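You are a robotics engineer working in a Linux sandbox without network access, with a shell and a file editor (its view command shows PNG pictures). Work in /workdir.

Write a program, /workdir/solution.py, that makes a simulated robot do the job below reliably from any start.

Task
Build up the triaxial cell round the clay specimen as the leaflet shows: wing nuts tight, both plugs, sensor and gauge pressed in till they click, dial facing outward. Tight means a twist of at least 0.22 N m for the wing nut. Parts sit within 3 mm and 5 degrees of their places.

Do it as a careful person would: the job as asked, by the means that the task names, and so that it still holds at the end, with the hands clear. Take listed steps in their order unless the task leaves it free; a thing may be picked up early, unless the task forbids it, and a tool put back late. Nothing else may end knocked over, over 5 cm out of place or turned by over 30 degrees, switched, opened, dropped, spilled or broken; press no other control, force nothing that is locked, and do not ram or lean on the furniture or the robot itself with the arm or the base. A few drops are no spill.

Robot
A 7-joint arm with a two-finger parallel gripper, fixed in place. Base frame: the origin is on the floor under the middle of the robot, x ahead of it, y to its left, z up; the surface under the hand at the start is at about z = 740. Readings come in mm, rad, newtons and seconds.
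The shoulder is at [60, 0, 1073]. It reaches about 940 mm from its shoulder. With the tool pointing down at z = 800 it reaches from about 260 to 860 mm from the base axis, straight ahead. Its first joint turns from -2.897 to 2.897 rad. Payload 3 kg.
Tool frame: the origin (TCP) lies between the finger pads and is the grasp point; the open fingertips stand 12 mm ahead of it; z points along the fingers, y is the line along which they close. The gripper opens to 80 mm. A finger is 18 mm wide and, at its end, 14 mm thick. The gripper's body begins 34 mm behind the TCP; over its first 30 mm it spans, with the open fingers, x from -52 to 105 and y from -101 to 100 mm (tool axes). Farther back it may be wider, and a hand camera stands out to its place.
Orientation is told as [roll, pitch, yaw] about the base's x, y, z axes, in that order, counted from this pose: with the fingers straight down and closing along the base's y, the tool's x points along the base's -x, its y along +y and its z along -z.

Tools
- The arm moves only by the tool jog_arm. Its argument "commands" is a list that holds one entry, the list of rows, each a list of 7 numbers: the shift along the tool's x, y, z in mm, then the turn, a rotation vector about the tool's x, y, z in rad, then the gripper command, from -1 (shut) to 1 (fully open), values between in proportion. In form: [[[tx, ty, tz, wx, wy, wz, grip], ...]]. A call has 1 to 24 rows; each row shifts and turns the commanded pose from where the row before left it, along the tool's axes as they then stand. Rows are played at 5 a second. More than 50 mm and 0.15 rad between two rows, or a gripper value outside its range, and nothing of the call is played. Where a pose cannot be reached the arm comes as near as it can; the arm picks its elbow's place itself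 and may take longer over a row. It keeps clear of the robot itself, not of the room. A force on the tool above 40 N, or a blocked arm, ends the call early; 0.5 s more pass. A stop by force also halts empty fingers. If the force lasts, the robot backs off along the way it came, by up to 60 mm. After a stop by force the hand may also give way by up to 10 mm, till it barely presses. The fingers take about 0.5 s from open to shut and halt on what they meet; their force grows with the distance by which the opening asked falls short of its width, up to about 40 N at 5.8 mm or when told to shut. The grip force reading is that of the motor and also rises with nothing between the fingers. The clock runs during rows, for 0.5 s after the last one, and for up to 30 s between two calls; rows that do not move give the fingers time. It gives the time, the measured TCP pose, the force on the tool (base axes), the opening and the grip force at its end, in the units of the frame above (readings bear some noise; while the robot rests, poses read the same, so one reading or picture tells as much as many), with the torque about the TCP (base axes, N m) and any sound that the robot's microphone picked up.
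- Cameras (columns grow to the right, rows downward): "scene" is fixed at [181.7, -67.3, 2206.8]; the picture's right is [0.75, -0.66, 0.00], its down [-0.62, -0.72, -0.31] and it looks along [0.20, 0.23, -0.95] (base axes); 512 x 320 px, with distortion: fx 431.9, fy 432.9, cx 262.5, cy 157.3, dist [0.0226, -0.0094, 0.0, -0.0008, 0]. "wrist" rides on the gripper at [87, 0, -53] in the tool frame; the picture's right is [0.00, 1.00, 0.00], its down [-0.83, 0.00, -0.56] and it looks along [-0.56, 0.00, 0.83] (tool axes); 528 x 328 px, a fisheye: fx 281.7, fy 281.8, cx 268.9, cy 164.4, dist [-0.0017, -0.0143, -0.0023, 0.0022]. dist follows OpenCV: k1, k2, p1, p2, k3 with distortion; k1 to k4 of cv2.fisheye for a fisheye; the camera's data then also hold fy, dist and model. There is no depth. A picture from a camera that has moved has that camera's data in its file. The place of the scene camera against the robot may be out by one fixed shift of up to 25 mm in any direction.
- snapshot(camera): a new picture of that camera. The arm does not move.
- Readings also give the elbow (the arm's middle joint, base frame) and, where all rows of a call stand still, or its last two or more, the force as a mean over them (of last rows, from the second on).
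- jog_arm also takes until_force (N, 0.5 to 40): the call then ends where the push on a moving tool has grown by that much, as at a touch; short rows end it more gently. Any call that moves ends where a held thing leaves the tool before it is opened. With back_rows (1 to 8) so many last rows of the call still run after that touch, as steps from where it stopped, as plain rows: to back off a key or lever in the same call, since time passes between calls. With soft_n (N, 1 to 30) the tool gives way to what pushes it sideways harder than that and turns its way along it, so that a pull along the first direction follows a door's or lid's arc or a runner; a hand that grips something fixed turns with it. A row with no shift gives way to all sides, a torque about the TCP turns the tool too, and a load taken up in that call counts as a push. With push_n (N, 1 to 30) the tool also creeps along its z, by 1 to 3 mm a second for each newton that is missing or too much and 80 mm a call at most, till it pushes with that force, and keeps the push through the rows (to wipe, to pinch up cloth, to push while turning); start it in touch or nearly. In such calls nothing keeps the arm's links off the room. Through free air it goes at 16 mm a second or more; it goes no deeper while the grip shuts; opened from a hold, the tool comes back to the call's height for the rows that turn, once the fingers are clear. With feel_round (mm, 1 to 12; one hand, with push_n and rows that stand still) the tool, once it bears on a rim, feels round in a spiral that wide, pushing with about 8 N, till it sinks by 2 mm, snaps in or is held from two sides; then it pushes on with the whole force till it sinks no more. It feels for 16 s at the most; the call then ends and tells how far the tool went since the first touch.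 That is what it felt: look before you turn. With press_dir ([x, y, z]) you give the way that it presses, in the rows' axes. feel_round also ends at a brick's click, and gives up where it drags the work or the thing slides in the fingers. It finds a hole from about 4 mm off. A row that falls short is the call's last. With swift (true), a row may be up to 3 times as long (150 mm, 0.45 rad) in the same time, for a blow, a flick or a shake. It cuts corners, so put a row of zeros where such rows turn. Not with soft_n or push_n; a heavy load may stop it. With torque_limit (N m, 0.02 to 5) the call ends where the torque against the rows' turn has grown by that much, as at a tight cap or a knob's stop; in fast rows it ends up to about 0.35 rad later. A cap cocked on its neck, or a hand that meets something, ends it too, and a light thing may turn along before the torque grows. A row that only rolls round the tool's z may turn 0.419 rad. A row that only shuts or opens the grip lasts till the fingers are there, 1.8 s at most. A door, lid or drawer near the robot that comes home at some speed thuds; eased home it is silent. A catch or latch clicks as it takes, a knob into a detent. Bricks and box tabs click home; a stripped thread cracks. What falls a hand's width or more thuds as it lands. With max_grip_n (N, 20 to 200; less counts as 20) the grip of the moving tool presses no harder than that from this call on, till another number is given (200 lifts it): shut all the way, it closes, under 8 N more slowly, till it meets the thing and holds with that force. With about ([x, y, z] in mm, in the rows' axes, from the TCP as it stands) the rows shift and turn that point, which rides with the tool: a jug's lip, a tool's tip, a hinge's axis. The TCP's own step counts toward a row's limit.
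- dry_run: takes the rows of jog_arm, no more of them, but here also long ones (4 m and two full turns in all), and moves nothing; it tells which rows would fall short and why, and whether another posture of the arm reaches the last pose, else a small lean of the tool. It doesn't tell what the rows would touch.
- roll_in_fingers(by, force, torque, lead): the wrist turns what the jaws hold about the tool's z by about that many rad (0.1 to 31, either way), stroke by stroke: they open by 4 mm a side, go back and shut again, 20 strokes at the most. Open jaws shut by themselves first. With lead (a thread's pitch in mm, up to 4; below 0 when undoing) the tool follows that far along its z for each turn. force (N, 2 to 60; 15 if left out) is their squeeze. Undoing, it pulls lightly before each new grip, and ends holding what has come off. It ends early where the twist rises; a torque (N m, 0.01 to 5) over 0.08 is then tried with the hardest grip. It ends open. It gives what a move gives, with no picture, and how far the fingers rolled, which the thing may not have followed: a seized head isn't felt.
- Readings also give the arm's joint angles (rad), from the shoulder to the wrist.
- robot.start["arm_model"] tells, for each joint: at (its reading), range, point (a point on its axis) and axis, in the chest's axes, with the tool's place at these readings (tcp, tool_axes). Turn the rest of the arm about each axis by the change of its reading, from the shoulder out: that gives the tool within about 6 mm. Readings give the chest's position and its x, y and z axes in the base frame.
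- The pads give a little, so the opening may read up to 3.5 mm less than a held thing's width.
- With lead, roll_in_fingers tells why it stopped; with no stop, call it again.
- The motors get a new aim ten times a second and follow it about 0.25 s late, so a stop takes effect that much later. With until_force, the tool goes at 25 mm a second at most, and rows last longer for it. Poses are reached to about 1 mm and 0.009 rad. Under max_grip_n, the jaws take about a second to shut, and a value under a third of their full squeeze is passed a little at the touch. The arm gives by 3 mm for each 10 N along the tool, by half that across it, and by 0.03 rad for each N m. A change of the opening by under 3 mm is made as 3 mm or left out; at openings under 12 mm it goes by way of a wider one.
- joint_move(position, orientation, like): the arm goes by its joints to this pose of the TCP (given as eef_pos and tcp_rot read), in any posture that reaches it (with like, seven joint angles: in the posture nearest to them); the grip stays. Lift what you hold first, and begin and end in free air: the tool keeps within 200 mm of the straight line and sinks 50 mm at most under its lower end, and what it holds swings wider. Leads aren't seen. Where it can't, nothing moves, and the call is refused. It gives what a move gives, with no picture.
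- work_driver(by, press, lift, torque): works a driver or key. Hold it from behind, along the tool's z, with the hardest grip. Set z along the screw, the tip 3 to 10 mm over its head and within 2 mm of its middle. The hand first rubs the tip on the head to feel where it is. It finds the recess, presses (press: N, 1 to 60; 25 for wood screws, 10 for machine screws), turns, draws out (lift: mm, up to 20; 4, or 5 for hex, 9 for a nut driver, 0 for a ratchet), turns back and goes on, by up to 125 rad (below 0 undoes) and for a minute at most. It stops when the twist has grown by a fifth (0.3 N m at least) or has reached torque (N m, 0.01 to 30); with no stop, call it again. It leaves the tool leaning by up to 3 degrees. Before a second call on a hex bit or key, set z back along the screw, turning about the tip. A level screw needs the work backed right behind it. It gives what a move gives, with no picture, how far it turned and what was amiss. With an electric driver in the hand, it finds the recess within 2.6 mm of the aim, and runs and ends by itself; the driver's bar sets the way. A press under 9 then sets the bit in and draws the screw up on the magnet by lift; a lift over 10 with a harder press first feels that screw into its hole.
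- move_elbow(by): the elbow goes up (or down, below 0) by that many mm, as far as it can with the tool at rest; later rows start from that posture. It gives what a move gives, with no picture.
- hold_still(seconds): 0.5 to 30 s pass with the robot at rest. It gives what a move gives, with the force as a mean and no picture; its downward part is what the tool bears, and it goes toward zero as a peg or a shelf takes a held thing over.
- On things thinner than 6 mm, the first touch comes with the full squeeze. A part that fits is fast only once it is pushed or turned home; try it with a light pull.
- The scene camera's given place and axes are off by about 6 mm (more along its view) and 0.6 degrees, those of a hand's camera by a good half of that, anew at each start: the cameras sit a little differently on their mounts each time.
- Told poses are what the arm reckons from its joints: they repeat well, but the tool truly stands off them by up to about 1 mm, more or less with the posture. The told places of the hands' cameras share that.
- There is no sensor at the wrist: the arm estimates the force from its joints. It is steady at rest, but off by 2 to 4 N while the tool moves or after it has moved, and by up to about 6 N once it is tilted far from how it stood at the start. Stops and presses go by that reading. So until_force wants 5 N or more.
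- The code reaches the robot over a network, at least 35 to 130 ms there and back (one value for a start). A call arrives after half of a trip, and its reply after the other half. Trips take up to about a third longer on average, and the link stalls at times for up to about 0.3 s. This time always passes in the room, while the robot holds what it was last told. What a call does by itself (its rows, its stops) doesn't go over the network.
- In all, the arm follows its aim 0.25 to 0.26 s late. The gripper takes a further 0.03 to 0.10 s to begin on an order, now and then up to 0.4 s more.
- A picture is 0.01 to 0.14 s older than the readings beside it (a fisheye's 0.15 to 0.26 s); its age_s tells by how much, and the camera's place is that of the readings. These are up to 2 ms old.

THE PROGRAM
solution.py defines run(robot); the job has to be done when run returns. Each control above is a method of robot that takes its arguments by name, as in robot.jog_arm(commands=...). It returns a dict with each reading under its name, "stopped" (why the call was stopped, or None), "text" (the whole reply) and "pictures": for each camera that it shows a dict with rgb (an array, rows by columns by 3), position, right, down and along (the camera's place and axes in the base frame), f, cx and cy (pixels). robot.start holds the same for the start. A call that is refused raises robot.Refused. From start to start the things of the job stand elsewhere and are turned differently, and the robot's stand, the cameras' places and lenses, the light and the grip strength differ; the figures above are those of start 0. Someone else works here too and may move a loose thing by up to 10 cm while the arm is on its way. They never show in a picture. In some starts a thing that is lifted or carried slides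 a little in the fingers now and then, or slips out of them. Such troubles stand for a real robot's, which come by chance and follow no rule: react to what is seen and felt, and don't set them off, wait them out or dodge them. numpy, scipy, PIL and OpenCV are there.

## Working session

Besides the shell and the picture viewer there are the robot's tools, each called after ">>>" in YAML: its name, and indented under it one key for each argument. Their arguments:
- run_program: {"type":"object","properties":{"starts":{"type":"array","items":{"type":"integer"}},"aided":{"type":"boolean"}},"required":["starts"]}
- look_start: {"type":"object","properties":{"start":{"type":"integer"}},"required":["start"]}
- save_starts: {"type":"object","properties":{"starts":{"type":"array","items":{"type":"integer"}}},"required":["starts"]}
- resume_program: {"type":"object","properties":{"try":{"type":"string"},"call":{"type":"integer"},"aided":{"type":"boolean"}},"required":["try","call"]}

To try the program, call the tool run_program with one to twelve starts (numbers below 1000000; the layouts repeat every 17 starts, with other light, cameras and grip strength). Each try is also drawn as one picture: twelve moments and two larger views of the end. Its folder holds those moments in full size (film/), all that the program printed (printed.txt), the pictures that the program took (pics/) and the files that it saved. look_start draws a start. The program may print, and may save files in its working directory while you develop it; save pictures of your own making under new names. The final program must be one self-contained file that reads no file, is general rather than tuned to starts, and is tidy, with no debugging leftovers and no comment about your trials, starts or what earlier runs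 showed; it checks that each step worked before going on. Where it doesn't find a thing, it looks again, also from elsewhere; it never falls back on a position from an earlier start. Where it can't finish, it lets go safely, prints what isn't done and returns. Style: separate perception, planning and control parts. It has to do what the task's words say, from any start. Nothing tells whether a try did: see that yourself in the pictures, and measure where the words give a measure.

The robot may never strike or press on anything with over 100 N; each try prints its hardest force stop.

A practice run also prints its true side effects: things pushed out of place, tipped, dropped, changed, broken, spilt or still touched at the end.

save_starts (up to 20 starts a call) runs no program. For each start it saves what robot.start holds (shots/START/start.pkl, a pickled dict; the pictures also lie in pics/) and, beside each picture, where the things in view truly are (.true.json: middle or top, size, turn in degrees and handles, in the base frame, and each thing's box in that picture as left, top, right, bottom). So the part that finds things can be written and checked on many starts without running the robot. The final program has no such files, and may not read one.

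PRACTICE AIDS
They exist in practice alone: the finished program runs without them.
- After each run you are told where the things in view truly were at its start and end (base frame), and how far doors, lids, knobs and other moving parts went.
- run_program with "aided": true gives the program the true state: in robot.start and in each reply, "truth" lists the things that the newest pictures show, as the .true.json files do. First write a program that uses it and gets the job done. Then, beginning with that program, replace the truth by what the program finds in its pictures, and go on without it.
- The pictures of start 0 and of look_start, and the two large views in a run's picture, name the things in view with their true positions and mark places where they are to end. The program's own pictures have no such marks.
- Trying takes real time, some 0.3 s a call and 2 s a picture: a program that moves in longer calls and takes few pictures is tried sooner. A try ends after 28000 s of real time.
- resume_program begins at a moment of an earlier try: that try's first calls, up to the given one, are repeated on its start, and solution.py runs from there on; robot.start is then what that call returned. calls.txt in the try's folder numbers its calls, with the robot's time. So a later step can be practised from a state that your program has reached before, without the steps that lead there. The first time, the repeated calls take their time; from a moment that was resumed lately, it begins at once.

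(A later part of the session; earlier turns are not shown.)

View /workdir/start0/pics/000_scene.png

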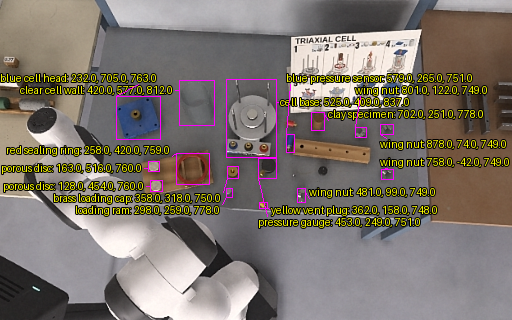

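```bash
cd /workdir; cat dev/lib.py dev/v4.py dev/x.py dev/e9.py dev/both.sh dev/build.py dev/poses0.py; cat dev/o1.txt dev/o2.txt; python3 dev/lst.py | head -60
```

```text
import glob,pickle,sys,time,os
for f in sorted(glob.glob('/workdir/src/s*.py')): exec(compile(open(f).read(),f,'exec'))
sys.path.insert(0,'/workdir/dev')
from sheet import sheet
np.set_printoptions(precision=2,suppress=True,linewidth=170)
def survey_of(n):
    shots,truth,start=pickle.load(open(glob.glob(f'/workdir/runs/*_start{n}/survey.pkl')[0],'rb'))
    cam=Camera(start['pictures']['wrist'],pose_of(start))
    return cam,{k:Picture(cam,d['rgb'],pose_of(l),l['width']) for k,l,d in shots},truth,start
NAMES={'cell base':'base','red sealing ring':'ring','porous disc':'disc','clay specimen':'specimen','brass loading cap':'cap','steel ball':'ball','clear cell wall':'wall','blue cell head':'head','loading ram':'ram','wing nut':'nut','yellow vent plug':'vent plug','blue pressure sensor':'sensor','pressure gauge':'gauge','red blanking plug':'red plug','ball holder':'holder','ribbed parts board':'tray'}
def true_things(truth):
    out=[]
    for t in truth:
        k=NAMES.get(t['name'])
        if k is None: continue
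        c=np.array(t['centre']); y=math.radians(t['yaw']); sh=SHAPES[k]
        if t['tilt']>45: R=turn_z(y if k in('nut','gauge') else y-math.pi/2)@turn_x(math.pi/2)
        else: R=turn_z(y)
        T=frame(c)@R@frame(-sh.middle)
        if any(o.kind==k and np.linalg.norm(o.middle-c)<5 for o in out): continue
        out.append(Thing(k,T))
    return out
STARTS=[n for n in range(51,68) if n!=64]
def crop(p,things,centre,half=30,scale=4,others=(),gain=1.3):
    c=p.project(np.array(centre)[None])[0]; M=np.array([[scale,0,scale*(half-c[0])],[0,scale,scale*(half-c[1])]])
    im=cv2.warpAffine(np.clip(p.rgb[:,:,::-1]*gain,0,255).astype(np.uint8),M,(int(2*half*scale),)*2,flags=cv2.INTER_CUBIC)
    for t in things:
        o=Outline(p,t,others)
        for u,v in o.pixels@M[:,:2].T+M[:,2]: cv2.circle(im,(int(round(u)),int(round(v))),0,(0,255,0),-1)
    return im
def label(im,s): cv2.putText(im,s,(3,12),0,0.42,(0,255,255),1); return im
exec(open('/workdir/dev/lib.py').read())
import collections
def prep(n):
    cam,P,truth,start=survey_of(n); T=true_things(truth)
    F=[p for k,p in P.items() if k[0]=='w']+[P[k] for k in P if k[:2]=='in'][3:4]
    align_fingers(cam,F); calibrate(cam,F,[],[])
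    for p in P.values(): p.free=cam.hand_mask(p.opening)
    V=[p for k,p in P.items() if k[0]!='w']
    return cam,V,F,T
def within(xy):
    r=np.hypot(xy[...,0]-60,xy[...,1]); return (r>255)&(r<960)
def tag(t,T):
    c=[o for o in T if o.kind==t.kind]
    if not c: return '?'
    d=min(np.linalg.norm((o.middle-t.middle)[:2]) for o in c); return 'OK%.1f'%d if d<6 else 'x'
if __name__=='__main__':
  ims=[]
  for n in map(int,sys.argv[1:]):
    cam,V,F,T=prep(n); t0=time.time(); known=[]; log=[]; win=((-150,-900),(1050,1000))
    for kinds in (['base'],['leaflet','head','rack','ring','tray'],['disc','disc','specimen','cap','gauge','sensor','red plug','vent plug','holder'],['wall','nut','nut','nut','nut'],['ram'],['ball']):
        blockers=[t for t in known if not(t.kind=='tray' and 'disc' in kinds)]
        found=search(kinds,V,blockers,win,within); left=list(kinds); rej={}
        for ev,t in found:
            if t.kind in left and all(overlap(t,o)<4 for o in known): left.remove(t.kind); known.append(t); log.append(f'{t.kind[:4]} {ev.merit*100:.0f}'+('XXX' if tag(t,T)=='x' else ''))
            elif all(overlap(t,o)<4 for o in known) and t.kind not in rej: rej[t.kind]=ev
        log.append('('+' '.join(f'{k[:4]} {e.merit*100:.0f}' for k,e in rej.items() if e.merit>0.5*min([v.merit for v,t in found if t in known and t.kind==k]+[1]))+')'+(' LEFT '+str(left) if left else ''))
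        if kinds==['base']:
            g=np.vstack([known[0].pose[:3,3]+r*circle(60) for r in (160,220)])
            cam.grey=np.median(np.vstack([sample(p.rgb,p.project(g))[p.shows(p.project(g))] for p in V]),0).astype(np.float32)
            b=known[0].pose[:2,3]; win=(np.maximum(b-680,(-30,-900)),np.minimum(b+680,(1000,940)))
            calibrate(cam,F,[(known[0],best_views(known[0],V,6))],known)
    print(n,round(time.time()-t0,1),' '.join(log).replace('()',''))
    pickle.dump(([(t.kind,t.pose) for t in known],cam.mount,cam.grey),open(f'/workdir/dev/found{n}.pkl','wb'))
import pickle
np.set_printoptions(suppress=True)
def show(tag,a):
    r=a.reading
    print(tag,np.round(r['eef_pos'],1),np.round(np.array(r['tcp_rot'])*1000),'F',r['force'],'M',r['moment'],'w',r['width'],r['gripper_force'],(r['stopped'] or '')[:30],[l for l in r['text'].split('\n') if not l.startswith(('time_s','eef','tcp_','force','moment','width','gripper_f','joint','elbow','chest','mean f','stopped in'))])
def snap(a,name):
    a.rest(); p=a.robot.snapshot(camera='wrist')['pictures']['wrist']
    cv2.imwrite(name+'.png',p['rgb'][:,:,::-1]); pickle.dump((a.reading,p),open(name+'.pkl','wb'))
def at(p,z,yaw): return tool_pose((p[0],p[1],z),yaw)
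def over(a,T,h):
    P=a.pose; a.move(frame((P[0,3],P[1,3],h),P[:3,:3])); a.move(frame((T[0,3],T[1,3],h),T[:3,:3]))
def run(robot):
    a=Arm(robot); shots=[]; truth={}
    def go(az,r,lean):
        p=a.pose; a0=math.atan2(p[1,3],p[0,3]-60); r0=math.hypot(p[1,3],p[0,3]-60); y0=heading(-p[:3,0]); n=1+int(abs(az-a0)/0.2); g=[]
        l0=math.asin(p[2,0])*-1
        for k in range(1,n+1):
            s=k/n; A=a0+s*(az-a0); R=r0+s*(r-r0); g.append(tool_pose((60+R*math.cos(A),R*math.sin(A),1020),y0+s*(az-y0),l0+s*(lean-l0)))
        a.move(*g)
    def shot(n):
        a.rest(); s=robot.snapshot(camera='wrist'); l={k:v for k,v in a.reading.items() if k not in('pictures','truth')}
        shots.append((n,l,s['pictures']['wrist']))
        for t in s.get('truth',[]): truth[(t['name'],tuple(t['centre']))]=t
    a.move(frame((*a.pose[:2,3],1020),a.pose[:3,:3]))
    b=[t for t in robot.start['truth'] if t['name']=='cell base'][0]['centre']; mid=20*round(math.degrees(math.atan2(b[1],b[0]-60))/20)
    for d in range(mid-60,mid+61,20):
        go(math.radians(d),380,-0.2); shot(f'in{d}')
        if d==mid:
            for w in (50,22):
                a.set_fingers(w); shot(f'w{w}')
            a.set_fingers(80)
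    for d in range(mid+53,mid-60,-15):
        go(math.radians(d),590,0); shot(f'out{d}')
    pickle.dump((shots,list(truth.values()),{k:v for k,v in robot.start.items() if k!='truth'}),open('survey.pkl','wb'))
export OMP_NUM_THREADS=1 OPENBLAS_NUM_THREADS=1; (python3 $1 51 52 53 54 55 56 57 58 > dev/o1.txt 2>&1 &  python3 $1 59 60 61 62 63 65 66 67 > dev/o2.txt 2>&1; wait); cat dev/o1.txt dev/o2.txt
import glob,sys
parts=[open(f).read().strip('\n') for f in sorted(glob.glob('/workdir/src/s*.py'))]
parts+=[open(f).read().strip('\n') for f in sys.argv[1:]]
src='\n\n\n'.join(parts)+'\n'
compile(src,'solution.py','exec')
open('/workdir/solution.py','w').write(src)
exec(open('/workdir/dev/dims.py').read())
import pickle
exec(open('/workdir/src/s20_parts.py').read())
runs=load_cal(); P,fix=runs[0]
print(fix[0])
def fit(kind,T,views,dof=(0,1,5)):
    o=Obj(lambda:SHAPES[kind],{},T,[P[v] for v in P if v.startswith(views)],dof)
    solve([o],[],[6,4,3,2,2],cal=False,verbose=False)
    print(kind,o.T[:3,3].round(2),round(math.degrees(heading(o.T[:3,0])),2))
    return o.T
B=np.array([525,409])+26*np.array([math.sin(math.radians(48)),math.cos(math.radians(48))])
R={}
R['base']=fit('base',T_(*B,-48),'base')
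R['head']=fit('head',T_(232,705,-21),'head')
R['ring']=fit('ring',T_(258,420,0,757),'tray',(0,1))
R['disc1']=fit('disc',T_(128,454,0,757.3),'tray',(0,1))
R['disc2']=fit('disc',T_(163,516,0,757.3),'tray',(0,1))
R['wall']=fit('wall',T_(420,577,0),'wall',(0,1))
R['specimen']=fit('specimen',T_(702,251,0),'block',(0,1))
R['cap']=fit('cap',T_(358,318,0),('ram','tray','base'),(0,1))
R['ram']=fit('ram',T_(298,259,0),('ram'),(0,1))
pickle.dump((R,fix[0]),open('/workdir/dev/poses0.pkl','wb'))
def lying(kind,c,yaw,h,mid,views):
    best=None
    for flip in (0,math.pi):
        T=frame((c[0],c[1],740+h))@turn_z(math.radians(yaw)+flip)@turn_x(math.pi/2)@shift(z=-mid)
        o=Obj(lambda:SHAPES[kind],{},T,[P[v] for v in P if v.startswith(views)],(0,1,5))
        solve([o],[],[5,4,3,2,2],cal=False,verbose=False)
        ms=[m for m in (p.match(SHAPES[kind],o.T,2) for p in o.views) if m]
        sc=np.mean(np.concatenate([m['w']*(abs(m['r'])<0.8) for m in ms])); print(kind,flip,round(sc,3),o.T[:3,3].round(1),o.T[:3,2].round(2))
        if best is None or sc>best[0]: best=(sc,o.T)
    return best[1]
R['nut']=lying('nut',(481,99),35,9.5,12,'nut')
R['nut2']=lying('nut',(758,-42),4,9.5,12,'block')
R['vent']=lying('vent plug',(362,158),-82-90,8,13,'yellow')
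R['red']=lying('red plug',(637,314),-58-90,9.5,18.5,('block','base'))
R['sensor']=lying('sensor',(579,265),-142-90,11,32,('block','base'))
R['gauge']=lying('gauge',(453,249),98,11,39.5,('nut','base'))
R['rack']=fit('rack',T_(670,144,-49),'block')
pickle.dump((R,fix[0]),open('/workdir/dev/poses0.pkl','wb'))
51 28.4 base 58  leaf 78 head 72 ring 71 rack 67 tray 40 (head 71 leaf 46 ring 38) disc 87 disc 83 cap 76 spec 71 hold 68 gaug 50 red  47 sens 38 vent 30XXX (gaug 38 red  31 vent 28 sens 22) nut 46 nut 32 nut 26 nut 24 wall 20 (nut 22) ram 37  ball 39XXX (ball 27)
52 29.2 base 63  ring 76 rack 69 head 64 leaf 50 tray 45 (head 64 ring 40 leaf 28 tray 23) disc 91 cap 83 disc 80 spec 75 hold 72 gaug 58 red  51 sens 45 vent 43 (gaug 46 disc 44 vent 35 red  30) nut 45 nut 35 nut 34 nut 34 wall 26 (nut 33) ram 38  ball 35 (ball 26)
53 27.6 base 61  leaf 84 head 76 rack 75 ring 74 tray 48 (head 74 leaf 45 ring 41) disc 91 disc 90 spec 76 hold 69 gaug 66 cap 62 sens 46 red  41 vent 37 (gaug 61 disc 49 vent 33 red  30 sens 29) nut 48 nut 30 nut 26 nut 25 wall 24 (nut 23) ram 31  ball 49 (ball 31)
54 28.6 base 56  ring 75 head 67 rack 62 tray 41 leaf 24 (head 67 tray 24 leaf 22) disc 89 disc 88 hold 67 spec 64 cap 64 gaug 55 vent 43 sens 42 red  41 (red  41 gaug 40 vent 34 sens 31) nut 50 nut 42 nut 39 nut 26 wall 24 (nut 24) ram 17XXX (ram 12) ball 52 
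55 28.0 base 51  leaf 81 ring 67 rack 65 head 62 tray 42 (head 61 leaf 43 ring 33) disc 90 disc 81 cap 75 spec 70 hold 63 gaug 51 red  45 vent 39 sens 33 (gaug 41 red  27 sens 20) nut 47 nut 38 nut 28 nut 28 wall 17 (nut 22) ram 29  ball 54XXX (ball 31)
56 28.4 base 63  ring 73 head 72 rack 66 leaf 56 tray 43 (head 70 ring 42 tray 23) disc 91 disc 84 spec 71 cap 67 hold 63 gaug 62 vent 40 red  39 sens 39 (disc 45 gaug 41 vent 35 sens 28 red  24) nut 53 nut 48 nut 30 wall 27 nut 26XXX (nut 26) ram 39  ball 38XXX (ball 37)
57 27.9 base 62  head 73 ring 72 rack 70 leaf 43 tray 41 (head 72 ring 42 leaf 42 rack 38 tray 21) disc 90 disc 88 spec 81 cap 79 hold 65 gaug 62 vent 48 red  46 sens 43 (red  46 gaug 46 disc 45 vent 35 sens 29) nut 44 nut 41 nut 41 nut 34 wall 27 (nut 29) ram 42  ball 31XXX (ball 25)
58 28.9 base 50  leaf 82 ring 64 rack 59 head 57 tray 39 (head 56 leaf 45 ring 35 tray 21) disc 86 disc 86 spec 73 cap 71 hold 53 gaug 49 red  42 sens 38 vent 32 (gaug 42 vent 28 sens 26 red  26) nut 47 nut 37 nut 36 nut 36 wall 18 (nut 35) ram 34  ball 53 (ball 30)
59 28.5 base 59  ring 73 rack 71 head 71 leaf 48 tray 44 (head 71 ring 39) disc 87 disc 85 cap 79 spec 78 sens 45 red  44 vent 44 hold 41 gaug 31 (sens 44 vent 32 red  28 gaug 23) nut 43 nut 42 nut 34 nut 34 wall 22 (nut 28) ram 32  ball 29XXX (ball 27)
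60 27.5 base 57  ring 76 rack 73 head 70 tray 47 leaf 30 (head 69 ring 45 leaf 26) disc 88 disc 86 cap 82 spec 72 hold 66 gaug 59 vent 48 red  44 sens 42 (gaug 48 disc 44 red  33 vent 33 sens 28) nut 53 nut 52 nut 50 nut 43 wall 28 (nut 24) ram 14XXX  ball 56XXX (ball 50)
61 28.7 base 59  leaf 83 ring 68 head 68 rack 66 tray 42 (head 67 ring 36) disc 88 disc 88 cap 74 spec 66 hold 66 gaug 56 sens 44 red  39 vent 36 (gaug 42 red  28 sens 27) nut 49 nut 47 nut 44 nut 43 wall 16 (nut 27) ram 30 (ram 16) ball 26 (ball 24)
62 29.2 base 59  leaf 85 head 69 ring 66 rack 64 tray 44 (head 68) disc 84 disc 82 cap 74 spec 70 hold 63 vent 46 sens 44 red  42 gaug 36 (disc 47 gaug 31 vent 30 red  29 sens 27) nut 48 nut 41 nut 30 nut 25XXX wall 18 (nut 22) ram 29 (ram 16) ball 53 
63 27.4 base 47  leaf 83 head 70 rack 65 ring 64 tray 43 (head 68) disc 87 disc 86 spec 65 hold 59 cap 55 gaug 52 red  38 vent 35 sens 28 (disc 47 gaug 37 vent 31 red  27 sens 23) nut 44 nut 40 nut 37 nut 32 wall 11 (nut 27) ram 20 (ram 14) ball 54 (ball 38)
65 28.3 base 62  head 77 ring 74 rack 67 tray 48 leaf 47 (head 76 ring 40 leaf 32) disc 86 disc 85 cap 78 spec 74 hold 71 gaug 48 vent 45 sens 45 red  33 (disc 47 gaug 40 sens 28 vent 27 red  20) nut 38 nut 36 nut 35 nut 32 wall 23 (nut 32) ram 33  ball 30XXX (ball 19)
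66 27.1 base 50  leaf 80 ring 63 head 62 rack 59 tray 38 (head 61 leaf 46 ring 36) disc 86 disc 84 cap 73 hold 61 spec 59 gaug 48 sens 36 red  34 vent 30 (gaug 40 red  26 sens 23 vent 16) nut 49 nut 49 nut 34 nut 33 wall 14 (nut 27) ram 14XXX  ball 50 (ball 35)
67 29.0 base 59  leaf 83 ring 75 head 71 rack 70 tray 43 (head 69 ring 40) disc 87 disc 85 spec 78 cap 72 hold 68 gaug 54 red  42 sens 41 vent 39 (disc 50 gaug 48 vent 32 sens 28 red  28) nut 46 nut 44 nut 36 nut 32 wall 25 (nut 24) ram 26 (ram 17) ball 69 
clay specimen 17 {(38.0, 38.0, 76.0)} {(0, 740.0, 816.0)}
    0:(702,251 r689 y102) 1:(799,7 r739 y127) 2:(585,-114 r537 y13) 3:(862,226 r833 y-120) 4:(704,282 r703 y-156) 5:(718,-42 r659 y5) 6:(655,-35 r596 y66) 7:(696,-92 r643 y138) 8:(785,-43 r726 y-47) 9:(735,-15 r675 y147) 10:(620,-541 r779 y5) 11:(315,-107 r277 y101) 12:(378,-514 r604 y60) 13:(645,231 r629 y-134) 14:(890,172 r848 y-136) 15:(766,-96 r712 y176) 16:(421,-421 r555 y178)
brass loading cap 17 {(38.0, 38.0, 20.0)} {(0, 740.0, 760.0)}
    0:(358,318 r436 y-173) 1:(599,139 r557 y-41) 2:(807,-45 r748 y11) 3:(804,275 r793 y-85) 4:(360,199 r360 y19) 5:(897,126 r846 y-97) 6:(493,113 r448 y43) 7:(573,383 r640 y159) 8:(543,217 r530 y-9) 9:(549,260 r554 y29) 10:(479,106 r432 y-71) 11:(343,-351 r451 y-69) 12:(464,-675 r787 y131) 13:(215,289 r328 y-118) 14:(520,49 r463 y-96) 15:(297,303 r385 y-125) 16:(670,-312 r685 y134)
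clear cell wall 17 {(104.0, 104.0, 145.0)} {(0, 740.0, 885.0)}
    0:(420,577 r680 y-26) 1:(415,505 r617 y-53) 2:(374,498 r589 y-92) 3:(425,668 r761 y14) 4:(331,518 r585 y-52) 5:(469,611 r735 y-132) 6:(446,595 r709 y98) 7:(347,559 r628 y-70) 8:(609,601 r814 y102) 9:(476,672 r790 y136) 10:(637,173 r602 y3) 11:(571,111 r523 y-36) 12:(506,41 r448 y-3) 13:(272,554 r593 y-87) 14:(488,400 r586 y73) 15:(365,577 r653 y-39) 16:(671,19 r611 y-78)
blue cell head 17 {(132.0, 132.0, 46.0)} {(0, 740.0, 786.0)}
    0:(232,705 r726 y-21) 1:(446,680 r782 y-140) 2:(202,621 r637 y30) 3:(246,832 r853 y-106) 4:(363,715 r777 y23) 5:(249,699 r724 y162) 6:(301,705 r745 y-65) 7:(403,738 r814 y125) 8:(279,732 r764 y57) 9:(270,769 r797 y61) 10:(674,365 r714 y-52) 11:(639,314 r659 y-7) 12:(610,200 r585 y-66) 13:(175,784 r792 y-82) 14:(311,584 r636 y93) 15:(233,711 r732 y41) 16:(656,381 r707 y154)
loading ram 17 {(22.0, 22.0, 76.0)} {(0, 740.0, 816.0)}
    0:(298,259 r352 y156) 1:(834,-61 r776 y-92) 2:(661,217 r639 y-136) 3:(391,388 r510 y-5) 4:(909,43 r850 y177) 5:(731,316 r742 y-88) 6:(608,23 r548 y94) 7:(644,459 r743 y-43) 8:(698,65 r641 y-149) 9:(685,403 r744 y-7) 10:(715,-487 r816 y8) 11:(418,-288 r459 y-5) 12:(327,-649 r702 y50) 13:(486,299 r520 y-24) 14:(771,167 r730 y156) 15:(864,70 r807 y36) 16:(362,-382 r487 y145)
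wing nut 68 {(46.0, 19.0, 24.0)} {(90, 734.0, 765.0), (94, 733.0, 765.0), (90, 740.0, 759.0)}
    0:(481,99 r432 y35) 0:(878,74 r821 y-13) 0:(758,-42 r699 y4) 0:(801,122 r751 y-176) 1:(554,88 r502 y138) 1:(899,-44 r840 y83) 1:(703,-11 r643 y-159) 1:(521,222 r512 y-115) 2:(483,2 r423 y24) 2:(426,82 r375 y-113) 2:(745,-179 r708 y-140) 2:(682,-78 r627 y-73) 3:(426,332 r494 y-93) 3:(524,183 r499 y29) 3:(742,72 r686 y-49) 3:(513,271 r528 y-130) 4:(550,79 r496 y105) 4:(538,182 r511 y-141) 4:(815,-67 r758 y-1) 4:(855,76 r799 y121) 5:(797,-78 r741 y-64) 5:(389,276 r429 y43) 5:(442,245 r454 y4) 5:(896,-26 r836 y-100) 6:(726,-104 r674 y-117) 6:(839,-34 r780 y116) 6:(788,-170 r748 y-91) 6:(669,255 r660 y-69) 7:(695,311 r707 y-136) 7:(516,75 r462 y42) 7:(634,68 r578 y45) 7:(587,32 r528 y120) 8:(443,247 r456 y64) 8:(720,324 r735 y-86) 8:(738,42 r679 y36) 8:(558,98 r508 y-27) 9:(461,206 r451 y61) 9:(695,116 r646 y-29) 9:(627,-2 r567 y54) 9:(905,121 r854 y-166) 10:(412,18 r352 y-44) 10:(446,-528 r654 y103) 10:(424,-72 r371 y-17) 10:(409,-441 r562 y10) 11:(550,-374 r616 y-122) 11:(605,-321 r633 y-94) 11:(340,-427 r511 y80) 11:(595,-567 r780 y-154) 12:(315,-147 r294 y101) 12:(358,-254 r392 y109) 12:(569,-373 r631 y-87) 12:(319,-347 r433 y153) 13:(609,279 r616 y-92) 13:(453,90 r403 y-3) 13:(527,107 r479 y-14) 13:(609,-49 r551 y-88) 14:(440,102 r393 y-37) 14:(685,-84 r631 y130) 14:(847,-140 r799 y54) 14:(733,-152 r690 y121) 15:(430,257 r450 y-25) 15:(694,248 r681 y-16) 15:(652,-37 r593 y-175) 15:(547,64 r491 y-57) 16:(466,-250 r477 y-97) 16:(366,-503 r589 y165) 16:(434,-570 r682 y146) 16:(405,-251 r427 y-56)
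yellow vent plug 17 {(16.0, 16.0, 26.0)} {(90, 740.0, 756.0)}
    0:(362,158 r341 y-82) 1:(734,-57 r676 y26) 2:(583,-18 r523 y-12) 3:(695,19 r635 y137) 4:(453,53 r397 y-174) 5:(658,164 r620 y22) 6:(678,66 r622 y105) 7:(860,42 r801 y-131) 8:(659,8 r599 y-52) 9:(559,191 r534 y171) 10:(571,-493 r710 y-24) 11:(446,-478 r614 y81) 12:(401,-353 r491 y-76) 13:(361,119 r324 y-42) 14:(609,33 r550 y-137) 15:(689,193 r658 y-79) 16:(408,-329 r479 y-166)
blue pressure sensor 17 {(22.0, 22.0, 64.0)} {(90, 738.0, 764.0), (90, 740.0, 762.0)}
    0:(579,265 r583 y-142) 1:(699,291 r702 y81) 2:(596,112 r548 y119) 3:(619,117 r571 y-132) 4:(745,153 r702 y125) 5:(673,-88 r619 y-149) 6:(791,-116 r740 y-130) 7:(838,89 r783 y-139) 8:(622,-20 r562 y-79) 9:(737,273 r730 y-111) 10:(360,-297 r422 y115) 11:(401,-567 r662 y-109) 12:(430,-598 r703 y-81) 13:(563,36 r504 y164) 14:(929,4 r869 y-30) 15:(757,-2 r697 y50) 16:(512,-485 r663 y-111)
pressure gauge 8 {(50.0, 22.0, 79.0)} {(93, 738.0, 778.0), (90, 740.0, 762.0)}
    0:(453,249 r465 y98) 1:(462,234 r465 y-177) 3:(672,401 r732 y-157) 7:(723,16 r663 y-90) 8:(641,140 r598 y-167) 9:(603,83 r549 y-4) 15:(817,-18 r757 y-172) 16:(706,-228 r685 y-107)
steel ball 9 {(14.0, 14.0, 14.0)} {(0, 740.0, 754.0)}
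    2:(700,-21 r640 y-8) 4:(713,-88 r659 y140) 5:(459,166 r432 y160) 6:(596,97 r545 y-91) 10:(488,-456 r625 y175) 11:(599,-435 r693 y69) 12:(407,-676 r760 y98) 13:(327,153 r308 y178) 14:(556,-28 r497 y-38)
```

```bash
cd /workdir; cat dev/e4.py dev/e5.py dev/e6.py dev/e7.py dev/e8.py dev/e8b.py; ls runs; ls start0 start0/pics; ls runs/014_start0 runs/014_start0/film; ls *.png 2>/dev/null
```

```text
import pickle
def show(tag,a):
    r=a.reading
    print(tag,np.round(r['eef_pos'],1),np.round(np.array(r['tcp_rot'])*1000),'F',r['force'],'M',r['moment'],'w',r['width'],r['gripper_force'],(r['stopped'] or '')[:60],[l for l in r['text'].split('\n') if not l.startswith(('time_s','eef','tcp_','force','moment','width','gripper_f','joint','elbow','chest','mean f','stopped in'))])
def snap(a,name):
    a.rest(); p=a.robot.snapshot(camera='wrist')['pictures']['wrist']
    cv2.imwrite(name+'.png',p['rgb'][:,:,::-1]); pickle.dump((a.reading,p),open(name+'.pkl','wb'))
def at(p,z,yaw): return tool_pose((p[0],p[1],z),yaw)
def over(a,T,h):
    P=a.pose; a.move(frame((P[0,3],P[1,3],h),P[:3,:3])); a.move(frame((T[0,3],T[1,3],h),T[:3,:3]))
def run(robot):
    a=Arm(robot); P,fix=pickle.load(open('/workdir/dev/poses0.pkl','rb'))
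    B=P['base']; byaw=heading(B[:3,0])+math.pi/2; c=B[:3,3]
    def carry(name,z,yaw,pre,grip,zgoal,h=1000,post=None,force=200,feel=True):
        T=at(P[name][:3,3],z,yaw); over(a,T,1050); a.set_fingers(pre); a.move(raised(T,12)); a.feel(T); show(name+' at',a)
        a.set_fingers(grip,force); show(name+' grip',a); off=(inverse(a.pose)@P[name])[:3,3]; print('off',off.round(2))
        a.move(raised(a.pose,30),pace=10); snap(a,name+'_held'); show(name+' held',a)
        G=at(c,zgoal,byaw)@shift(-off[0]); over(a,G,h); a.move(raised(G,25),pace=25); a.move(raised(G,10)); snap(a,name+'_over'); show(name+' over',a)
        a.feel(raised(G,-8) if feel else G,pace=2); show(name+' touch',a); print('  foot at',round(a.pose[2,3]-off[2]-740,2),'miss',(a.pose[:2,3]-G[:2,3]).round(2))
        a.set_fingers(post or pre); show(name+' free',a); a.move(raised(a.pose,40),pace=10); snap(a,name+'_free')
    carry('ring',766,-0.52,50,70,788,feel=False)
    carry('disc1',757.3+13.2,1.0,55,0,740+50+13.2)
    carry('specimen',816-12,0.3,55,0,740+56.4+64,h=1020,force=20)
    carry('disc2',757.3+13.2,1.0,55,0,740+132.4+13.2)
    carry('cap',755,0.8,55,0,740+138.8+15)
    P['ball']=shift(513.2,168,747)
    carry('ball',753.5,0.3,30,0,740+158.8+10.5,feel=False,force=20)
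    carry('wall',885-3,0.8,50,80,740+27.5+142,h=1100)
    over(a,a.pose,1050); snap(a,'end')
def run(robot):
    a=Arm(robot); P,fix=pickle.load(open('/workdir/dev/poses0.pkl','rb'))
    B=P['base']; H=P['head']; c=B[:3,3]
    T=at(H[:3,3],740+33,heading(H[:3,0])+math.pi/2); over(a,T,1050); a.set_fingers(50); a.move(raised(T,12)); a.feel(T); show('at',a)
    a.set_fingers(0); show('grip',a); hold=inverse(a.pose)@H; print(hold[:3,3]); hold[1,3]=0
    a.move(raised(a.aim,30),pace=10); snap(a,'held'); show('held',a)
    G=B@shift(z=166)@inverse(hold); over(a,G,1050); a.move(raised(G,25),pace=25); snap(a,'over'); show('over',a)
    for dx,dy,dw in ((2.2,0,0),(0,-3,0),(0,0,0.02),(0,0,0.035)):
        S=G@shift(dx,dy)@turn_z(dw); a.move(raised(S,25)); a.feel(raised(S,-4),force=10,pace=2); show(f'{dx} {dy} {dw}',a); print('   ',(inverse(G)@a.pose)[:3,3].round(2), turn_vector(inverse(G)@a.pose).round(4))
        snap(a,f'h{dx}_{dw}')
        a.move(raised(a.aim,25))
    S=G@shift(3,1.5); a.move(raised(S,25)); a.feel(raised(S,-4),force=5,pace=2); show('rim',a)
    a.jog([np.eye(4)]*3,push_n=12,feel_round=4); show('felt',a); print('   ',(inverse(G)@a.pose)[:3,3].round(2), turn_vector(inverse(G)@a.pose).round(4))
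    a.feel(raised(a.aim,-15),force=10,pace=2); show('down',a); print('   ',(inverse(G)@a.pose)[:3,3].round(2))
    a.set_fingers(50); a.move(raised(a.aim,60)); snap(a,'free')
def grasp(z,beta,side,spin=0.0,off=0.0):
    """tool in the part's frame: closing along part x (spin=0), z tipped by beta from -z toward side*y"""
    base=frame(axes=np.array([[0,1.,0],[1,0,0],[0,0,-1]]))
    return shift(z=z)@turn_z(spin)@shift(y=off)@turn_x(-beta)@turn_z(math.pi*(side<0))@base
def run(robot):
    a=Arm(robot); P,fix=pickle.load(open('/workdir/dev/poses0.pkl','rb')); K=Kinematics(robot.start)
    B=P['base']; N=P['nut']
    print(N[:3,:3].round(2))
    g=grasp(17,math.radians(38),1,off=5.0); T=N@g; print(T.round(2)); print(K.solve([T]))
    over(a,raised(T,0),1050); a.set_fingers(62); a.move(raised(T,60)); snap(a,'n_over'); a.move(raised(T,10)); a.feel(T); show('at',a)
    a.set_fingers(0); show('grip',a); hold=inverse(a.pose)@N
    a.move(raised(a.aim,30),pace=10); snap(a,'n_held'); a.move(raised(a.aim,100))
    U=frame((500,40,740))@turn_z(math.radians(35)); G=U@inverse(hold); print(G.round(2),K.solve([G]))
    a.move(raised(G,120)); snap(a,'n_up'); a.move(raised(G,10)); a.feel(raised(G,-4),pace=2); show('set',a); print((a.pose@hold)[:3,3])
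    U=a.pose@hold
    a.set_fingers(62); a.move(raised(a.aim,100)); 
    g=grasp(14,0,1,spin=math.pi/2); T=U@g; print(K.solve([T,T@turn_z(math.pi)]))
    if K.solve([T])[1][0]<0.3: T=T@turn_z(math.pi)
    a.move(raised(T,100)); a.set_fingers(34); snap(a,'n_stand'); a.move(raised(T,10)); a.feel(T); a.set_fingers(0); show('grip2',a); hold=inverse(a.pose)@U; hold[1,3]=0; print(hold[:3,3])
    a.move(raised(a.aim,30),pace=10); snap(a,'n_held2')
    R=B@shift(53.03,-53.03,193); G=at(R[:3,3],933+hold[2,3],0.7)@shift(-hold[0,3])
    over(a,G,1020); a.move(raised(G,10)); snap(a,'n_rod'); a.feel(raised(G,-12),pace=1.5); show('on rod',a); print('foot',(a.pose@hold)[2,3]-740); snap(a,'n_on')
def run(robot):
    a=Arm(robot); a.opening=0; a.rest(); a.aim=a.pose; T=a.pose
    a.set_fingers(34); a.move(raised(T,25)); a.rest(2); snap(a,'free'); show('free',a); print([ (t['name'],t['centre'],t['tilt']) for t in a.robot.snapshot(camera='wrist').get('truth',[]) if 'nut' in t['name']] )
    a.move(raised(T,-0.3)); a.set_fingers(0); show('grip',a)
    for k in range(4):
        a.call('roll_in_fingers',by=20,lead=1.25,force=30,torque=0.35); show('roll',a); print(a.reading['text'][-300:]); snap(a,f'roll{k}')
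        print([ (t['name'],t['centre'],t['tilt'],t['yaw']) for t in a.robot.snapshot(camera='wrist').get('truth',[]) if 'nut' in t['name']] )
    a.aim=a.pose; a.opening=40; a.move(raised(a.aim,40))
def run(robot):
    a=Arm(robot); a.move(raised(a.aim,20))
    for yaw in np.linspace(1.5,0,5): a.move(tool_pose((60+560*math.cos(yaw),560*math.sin(yaw)-30,1050),yaw))
    a.set_fingers(20)
    for lean,roll in ((0,0),(0.2,0),(0.4,0),(0.6,0),(0.8,0),(0.9,0),(1.0,0),(1.1,0),(1.2,0),(-0.3,0),(-0.5,0),(-0.6,0),(-0.7,0),(0,0.2),(0,0.4),(0,0.6)):
        T=tool_pose((600,-40,740),0.0,-lean,roll) if lean<0 else tool_pose((600,-40,740),math.pi,-lean,roll)
        T=tool_pose((600,-40,740),0.0,-lean,roll) if lean<=0 else frame((600,-40,740))@turn_y(-lean)@turn_z(math.pi)@FINGERS_DOWN
        a.move(raised(a.aim,60)) if a.aim[2,3]<800 else None
        if gap(a.aim,T)[1]>2.5: a.move(frame((600,-40,900),a.aim[:3,:3]),tool_pose((600,-40,900),math.pi/2))
        a.move(raised(T,120)); a.move(raised(T,50)); a.feel(T,pace=4); a.rest()
        low=lambda P:apply(a.pose,P)[:,2].min()-740
        print(lean,roll,'tcp',round(a.pose[2,3]-740,2),'xz',a.pose[2,0].round(2),'fingers',round(low(finger_points(20)),2),'hand',round(low(HAND_POINTS),2),a.reading['force'])
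def run(robot):
    a=Arm(robot); a.opening=20; print(a.pose.round(2),a.joints)
    T=frame((600,-40,740))@turn_y(-0.8)@turn_z(math.pi)@FINGERS_DOWN
    for s in (0.25,0.5,0.75,1):
        a.follow([between(pose_of(robot.start),raised(T,120),s)]); show(s,a); print(a.joints)
    print(a.reading['text'])
002_start1
003_start0
004_start0
005_start4
007_start0
007_start17
007_start34
008_start0
009_start0
010_start0
011_start0
012_start0
013_start0
014_start0
015_start0
016_start0
017_start36
018_start51
018_start52
018_start53
018_start54
018_start55
018_start56
018_start57
018_start58
018_start59
019_start60
019_start61
019_start62
019_start63
019_start64
019_start65
019_start66
019_start67
020_start64
021_start64
022_start64
start0:
pics

start0/pics:
000_scene.json
000_scene.png
000_wrist.json
000_wrist.png
runs/014_start0:
calls.txt
film
film.png
free.pkl
free.png
pics
printed.txt
roll0.pkl
roll0.png
roll1.pkl
roll1.png
roll2.pkl
roll2.png
roll3.pkl
roll3.png
solution.py

runs/014_start0/film:
00_283s.png
01_299s.png
02_299s.png
03_315s.png
04_333s.png
05_333s.png
06_420s.png
07_420s.png
08_493s.png
09_574s.png
10_574s.png
11_589s.png
```

```bash
cd /workdir; ls runs/003_start0 runs/004_start0 runs/005_start4 | head -80; ls runs/020_start64 runs/021_start64 runs/022_start64; cat runs/022_start64/printed.txt | head -30; cat dev/e10.py
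```

```text
runs/003_start0:
L0.png
L1.png
L2.png
L3.png
L4.png
L5.png
L6.png
L7.png
L8.png
calls.txt
film
film.png
leaf0.pkl
leaf0.png
leaf1.pkl
leaf1.png
leaf2.pkl
leaf2.png
leaf3.pkl
leaf3.png
leaf4.pkl
leaf4.png
leaf5.pkl
leaf5.png
leaf6.pkl
leaf6.png
leaf7.pkl
leaf7.png
leaf8.pkl
leaf8.png
pics
printed.txt
solution.py
v0.pkl
v0.png

runs/004_start0:
base0.pkl
base0.png
base1.pkl
base1.png
base2.pkl
base2.png
block0.pkl
block0.png
block1.pkl
block1.png
block2.pkl
block2.png
calls.txt
cap0.pkl
cap0.png
cap1.pkl
cap1.png
cap2.pkl
cap2.png
disc0.pkl
disc0.png
disc1.pkl
disc1.png
disc2.pkl
disc2.png
film
film.png
gauge0.pkl
gauge0.png
gauge1.pkl
gauge1.png
gauge2.pkl
gauge2.png
head0.pkl
head0.png
head1.pkl
head1.png
head2.pkl
head2.png
nut0.pkl
nut0.png
nut1.pkl
runs/020_start64:
calls.txt
film
film.png
printed.txt
solution.py

runs/021_start64:
calls.txt
film
film.png
printed.txt
solution.py

runs/022_start64:
calls.txt
film
film.png
printed.txt
solution.py
[ 1.433 -0.347  0.304  2.525  0.101  1.15  -0.082] [31.0, -30.1, 1397.0]
True
t [-126.4  330.4 1020.2] [   0.  199. 2087.] F [0.0, 0.2, 0.7] M [-0.08, 0.18, -0.08] w 79.7 0.1  ["out of reach, approached as far as the arm can: row 7 (row 7: the arm would meet the robot's body; short by 4.0 mm and 0.017 rad)"]
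[ 2.854 -0.45  -0.735  2.52  -0.295  1.187  0.255] [155.2, 30.0, 1383.9] (3.8362752915187506, 0.007462408113239235)
t [-126.3  330.4 1020.2] [   0.  199. 2087.] F [0.1, 0.2, 0.8] M [-0.07, 0.19, -0.08] w 79.7 0.0  []
(3.9302681985225028, 0.007462408113239235)
def run(robot):
    a=Arm(robot); a.rest(); print(a.joints, a.reading['elbow'])
    g=[tool_pose((60+380*math.cos(A),380*math.sin(A),1020),A,-0.2) for A in np.radians([110,120])]
    print(a.follow(g)); show('t',a); print(a.joints,a.reading['elbow'],gap(a.pose,g[-1])); a.rest(); show('t',a); print(gap(a.pose,g[-1]))
```

```bash
cd /workdir; python3 - <<'E'
import cv2,numpy as np
ims=[cv2.imread(f'runs/003_start0/leaf{k}.png') for k in range(9)]
print(ims[0].shape)
out=np.vstack([np.hstack(ims[3*r:3*r+3]) for r in range(3)])
cv2.imwrite('dev/a.png',out)
E
```

```text
(328, 528, 3)
```

View /workdir/dev/a.png

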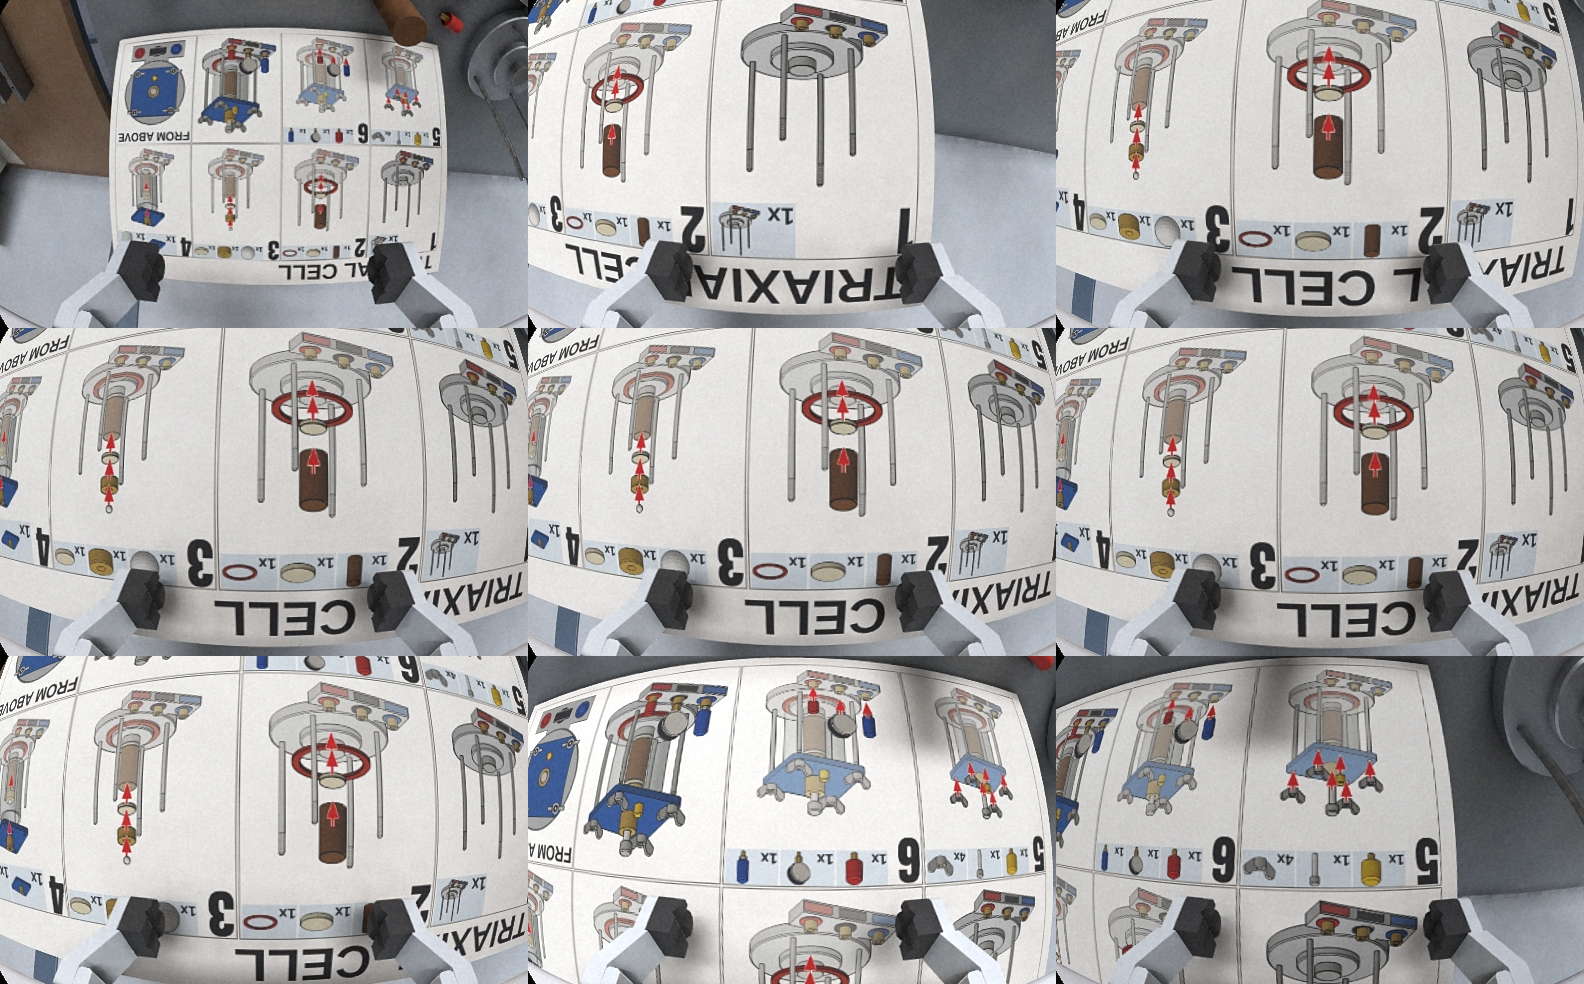

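```bash
cd /workdir; cut -c1-420 runs/014_start0/printed.txt; tail -22 runs/014_start0/calls.txt | cut -c1-160; cut -c1-200 runs/013_start0/printed.txt | tail -22; cut -c1-330 runs/012_start0/printed.txt | tail -12
```

```text
free [540.7 350.8 972.7] [  0.  -4. 700.] F [0.3, -0.8, -0.4] M [0.07, 0.05, -0.01] w 34.0 0.0  []
[('wing nut', [541.0, 351.0, 943.0], 0), ('wing nut', [878.0, 74.0, 749.0], 90), ('wing nut', [758.0, -42.0, 749.0], 90), ('wing nut', [801.0, 122.0, 749.0], 90)]
grip [540.6 351.  947.1] [  0.  -4. 700.] F [0.4, 0.9, -0.1] M [-0.07, 0.09, 0.09] w 18.0 40.3  []
roll [540.8 350.6 944.8] [    0.   -14. -1225.] F [1.3, -0.1, -0.5] M [-0.14, 0.2, 0.16] w 49.0 0.0  ['fingers rolled: 17.628', 'strokes: 7']
, -0.22, -0.69]
moment: [-0.14, 0.2, 0.16]
width: 49.0
gripper_force: 0.0
joint angles: [0.67, 0.291, -0.04, 2.023, -0.002, 0.831, 1.859]
elbow: [194.9, 103.0, 1352.1]
chest position: [0.0, 0.0, 1072.7]
chest axes: [[1.0, 0.0, 0.0], [0.0, 1.0, 0.0], [0.0, 0.0, 1.0]]
fingers rolled: 17.628
strokes: 7
[('wing nut', [541.0, 351.0, 941.0], 0, -47.0), ('wing nut', [878.0, 74.0, 749.0], 90, -13.0), ('wing nut', [758.0, -42.0, 749.0], 90, 4.0), ('wing nut', [801.0, 122.0, 749.0], 90, -176.0)]
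roll [540.7 351.  942.3] [  -10.   -19. -1053.] F [0.8, 0.2, -0.8] M [-0.17, 0.02, -0.03] w 47.9 0.1  ['fingers rolled: 15.533', 'strokes: 6']
91, 0.12, -0.86]
moment: [-0.17, 0.02, -0.03]
width: 47.9
gripper_force: 0.1
joint angles: [0.597, 0.3, 0.038, 2.018, -0.04, 0.838, 1.714]
elbow: [200.0, 99.1, 1351.1]
chest position: [0.0, 0.0, 1072.7]
chest axes: [[1.0, 0.0, 0.0], [0.0, 1.0, 0.0], [0.0, 0.0, 1.0]]
fingers rolled: 15.533
strokes: 6
[('wing nut', [541.0, 351.0, 937.0], 0, 143.0), ('wing nut', [878.0, 74.0, 749.0], 90, -13.0), ('wing nut', [758.0, -42.0, 749.0], 90, 4.0), ('wing nut', [801.0, 122.0, 749.0], 90, -176.0)]
roll [541.4 351.1 941.7] [ -9.  16. 616.] F [-0.3, -1.1, -0.5] M [0.08, -0.02, 0.06] w 47.9 0.1 the twist at the wrist rose to ['fingers rolled: 13.823', 'strokes: 7', 'stopped: the twist at the wrist rose to the torque asked for']
er_force: 0.1
joint angles: [0.379, 0.314, 0.265, 2.012, -0.12, 0.846, 0.098]
elbow: [213.0, 84.2, 1348.8]
chest position: [0.0, 0.0, 1072.7]
chest axes: [[1.0, 0.0, 0.0], [0.0, 1.0, 0.0], [0.0, 0.0, 1.0]]
fingers rolled: 13.823
strokes: 7
stopped: the twist at the wrist rose to the torque asked for
[('wing nut', [541.0, 351.0, 935.0], 0, -118.0), ('wing nut', [878.0, 74.0, 749.0], 90, -13.0), ('wing nut', [758.0, -42.0, 749.0], 90, 4.0), ('wing nut', [801.0, 122.0, 749.0], 90, -176.0)]
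roll [540.9 350.8 941.8] [-14.  16. 485.] F [0.0, -0.1, -0.8] M [-0.05, -0.11, -0.02] w 27.9 0.1 the twist at the wrist rose to ['fingers rolled: 0.035', 'strokes: 2', 'stopped: the twist at the wrist rose to the torque asked for']
er_force: 0.1
joint angles: [0.396, 0.311, 0.248, 2.014, -0.117, 0.846, 0.227]
elbow: [212.2, 85.0, 1349.0]
chest position: [0.0, 0.0, 1072.7]
chest axes: [[1.0, 0.0, 0.0], [0.0, 1.0, 0.0], [0.0, 0.0, 1.0]]
fingers rolled: 0.035
strokes: 2
stopped: the twist at the wrist rose to the torque asked for
[('wing nut', [541.0, 351.0, 935.0], 0, -118.0), ('wing nut', [878.0, 74.0, 749.0], 90, -13.0), ('wing nut', [758.0, -42.0, 749.0], 90, 4.0), ('wing nut', [801.0, 122.0, 749.0], 90, -176.0)]
226 346.9 s hold_still
227 347.0 s snapshot
228 347.0 s snapshot
229 348.2 s jog_arm
230 349.6 s jog_arm
231 419.8 s roll_in_fingers
232 420.9 s hold_still
233 420.9 s snapshot
234 421.0 s snapshot
235 492.9 s roll_in_fingers
236 494.0 s hold_still
237 494.0 s snapshot
238 494.1 s snapshot
239 574.0 s roll_in_fingers
240 575.0 s hold_still
241 575.0 s snapshot
242 575.1 s snapshot
243 586.8 s roll_in_fingers
244 587.9 s hold_still
245 587.9 s snapshot
246 588.0 s snapshot
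247 589.3 s jog_arm
 [  0.5    0.58   0.64  94.65]
 [  0.79   0.    -0.62 754.5 ]
 [  0.     0.     0.     1.  ]]
(array([[-0.0296198 ,  0.63387791,  0.00343946,  2.14887686,  0.76365297,
         1.14618317,  0.31540054]]), array([0.84799314]))
at [483.6  94.7 754.5] [   0.  910. -956.] F [-0.7, -0.8, 0.1] M [-0.17, -0.17, -0.08] w 61.9 0.1  []
grip [483.6  94.6 754.5] [   0.  910. -956.] F [-1.1, -0.8, -1.0] M [-0.19, -0.1, -0.09] w 44.5 39.9  []
[[ -0.45   0.82   0.35 497.07]
 [  0.65   0.57  -0.5   44.05]
 [ -0.61  -0.    -0.79 757.01]
 [  0.     0.     0.     1.  ]] (array([[ 0.08114206,  0.44191077,  0.11766486,  2.46245723, -1.67558359,
         0.64543775,  2.07694   ]]), array([-1.]))
set [497.3  44.5 759.1] [   0. -655. -962.] F [1.1, -0.1, -0.3] M [0.06, -0.03, -0.27] w 44.5 39.7 stopped in row 5: the force on []
[500.16479263  40.52239099 742.0574399 ]
(array([[ 0.0902538 ,  0.42477501,  0.00305668,  2.53911697,  0.02201302,
         0.18052436, -0.5374849 ],
       [-0.16781235,  0.43828576,  0.1836726 ,  2.52553895, -0.37201745,
         0.20092387, -3.38619838]]), array([0.45775303, 0.22154162]))
grip2 [500.   40.1 756.5] [  5.  -2. 606.] F [0.3, 0.2, 0.2] M [-0.05, 0.01, 0.05] w 18.0 40.0  []
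[-0.34714991  0.         14.44436931]
on rod [540.3 350.7 947.7] [  0.  -3. 700.] F [1.0, -0.7, 0.6] M [0.05, 0.05, 0.15] w 18.0 39.7 stopped in row 10: the force o []
foot 193.25673714208892
    [  1.66  -0.66 -21.  ] [-0.008  -0.001  -0.0068]
0 -3 0 [545.5 423.4 959.8] [  0.  -2. 733.] F [-0.2, -0.6, -4.7] M [0.1, -0.14, 0.1] w 32.0 40.2 stopped in row 5: the force on []
    [ -0.02  -2.98 -21.39] [-0.003  -0.003   0.0022]
0 0 0.02 [543.6 425.5 938.5] [  0.   0. 717.] F [0.2, -1.4, -5.4] M [0.06, -0.02, 0.12] w 32.0 39.8 stopped in row 15: the force o []
    [-0.04 -0.08 -0.1 ] [-0.003  -0.001   0.0182]
0 0 0.035 [543.6 425.5 959.5] [  0.  -2. 703.] F [1.0, -1.2, -5.4] M [0.09, 0.06, 0.17] w 32.0 40.4 stopped in row 6: the force on []
    [ -0.02  -0.15 -21.1 ] [-0.003  -0.003   0.0322]
rim [540.1 424.6 959.9] [ -3.   4. 733.] F [-1.0, -1.1, -6.2] M [0.18, -0.08, -0.03] w 32.0 40.1 stopped in row 3: the force on []
felt [544.3 425.  938.5] [ -1.   5. 733.] F [0.7, 0.4, -6.1] M [-0.07, 0.06, 0.12] w 32.0 39.9 stopped in row 3: it sank and  ['the tool went since the first touch: [4.2, 0.0, -21.5]']
    [-0.22 -0.92 -0.1 ] [-0.002   0.004   0.0022]
down [544.4 425.  938.5] [ -1.   5. 733.] F [0.1, -0.6, -6.2] M [0.02, -0.03, 0.08] w 32.0 40.2 stopped in row 4: the force on []
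    [-0.3  -0.99 -0.1 ]
```

```bash
cd /workdir; python3 - <<'E'
import cv2,numpy as np
ims=[cv2.imread(f'runs/014_start0/{k}.png') for k in ('free','roll0','roll1','roll2')]
out=np.vstack([np.hstack(ims[2*r:2*r+2]) for r in range(2)])
cv2.imwrite('dev/a.png',out)
E
```

```text
(no output)
```

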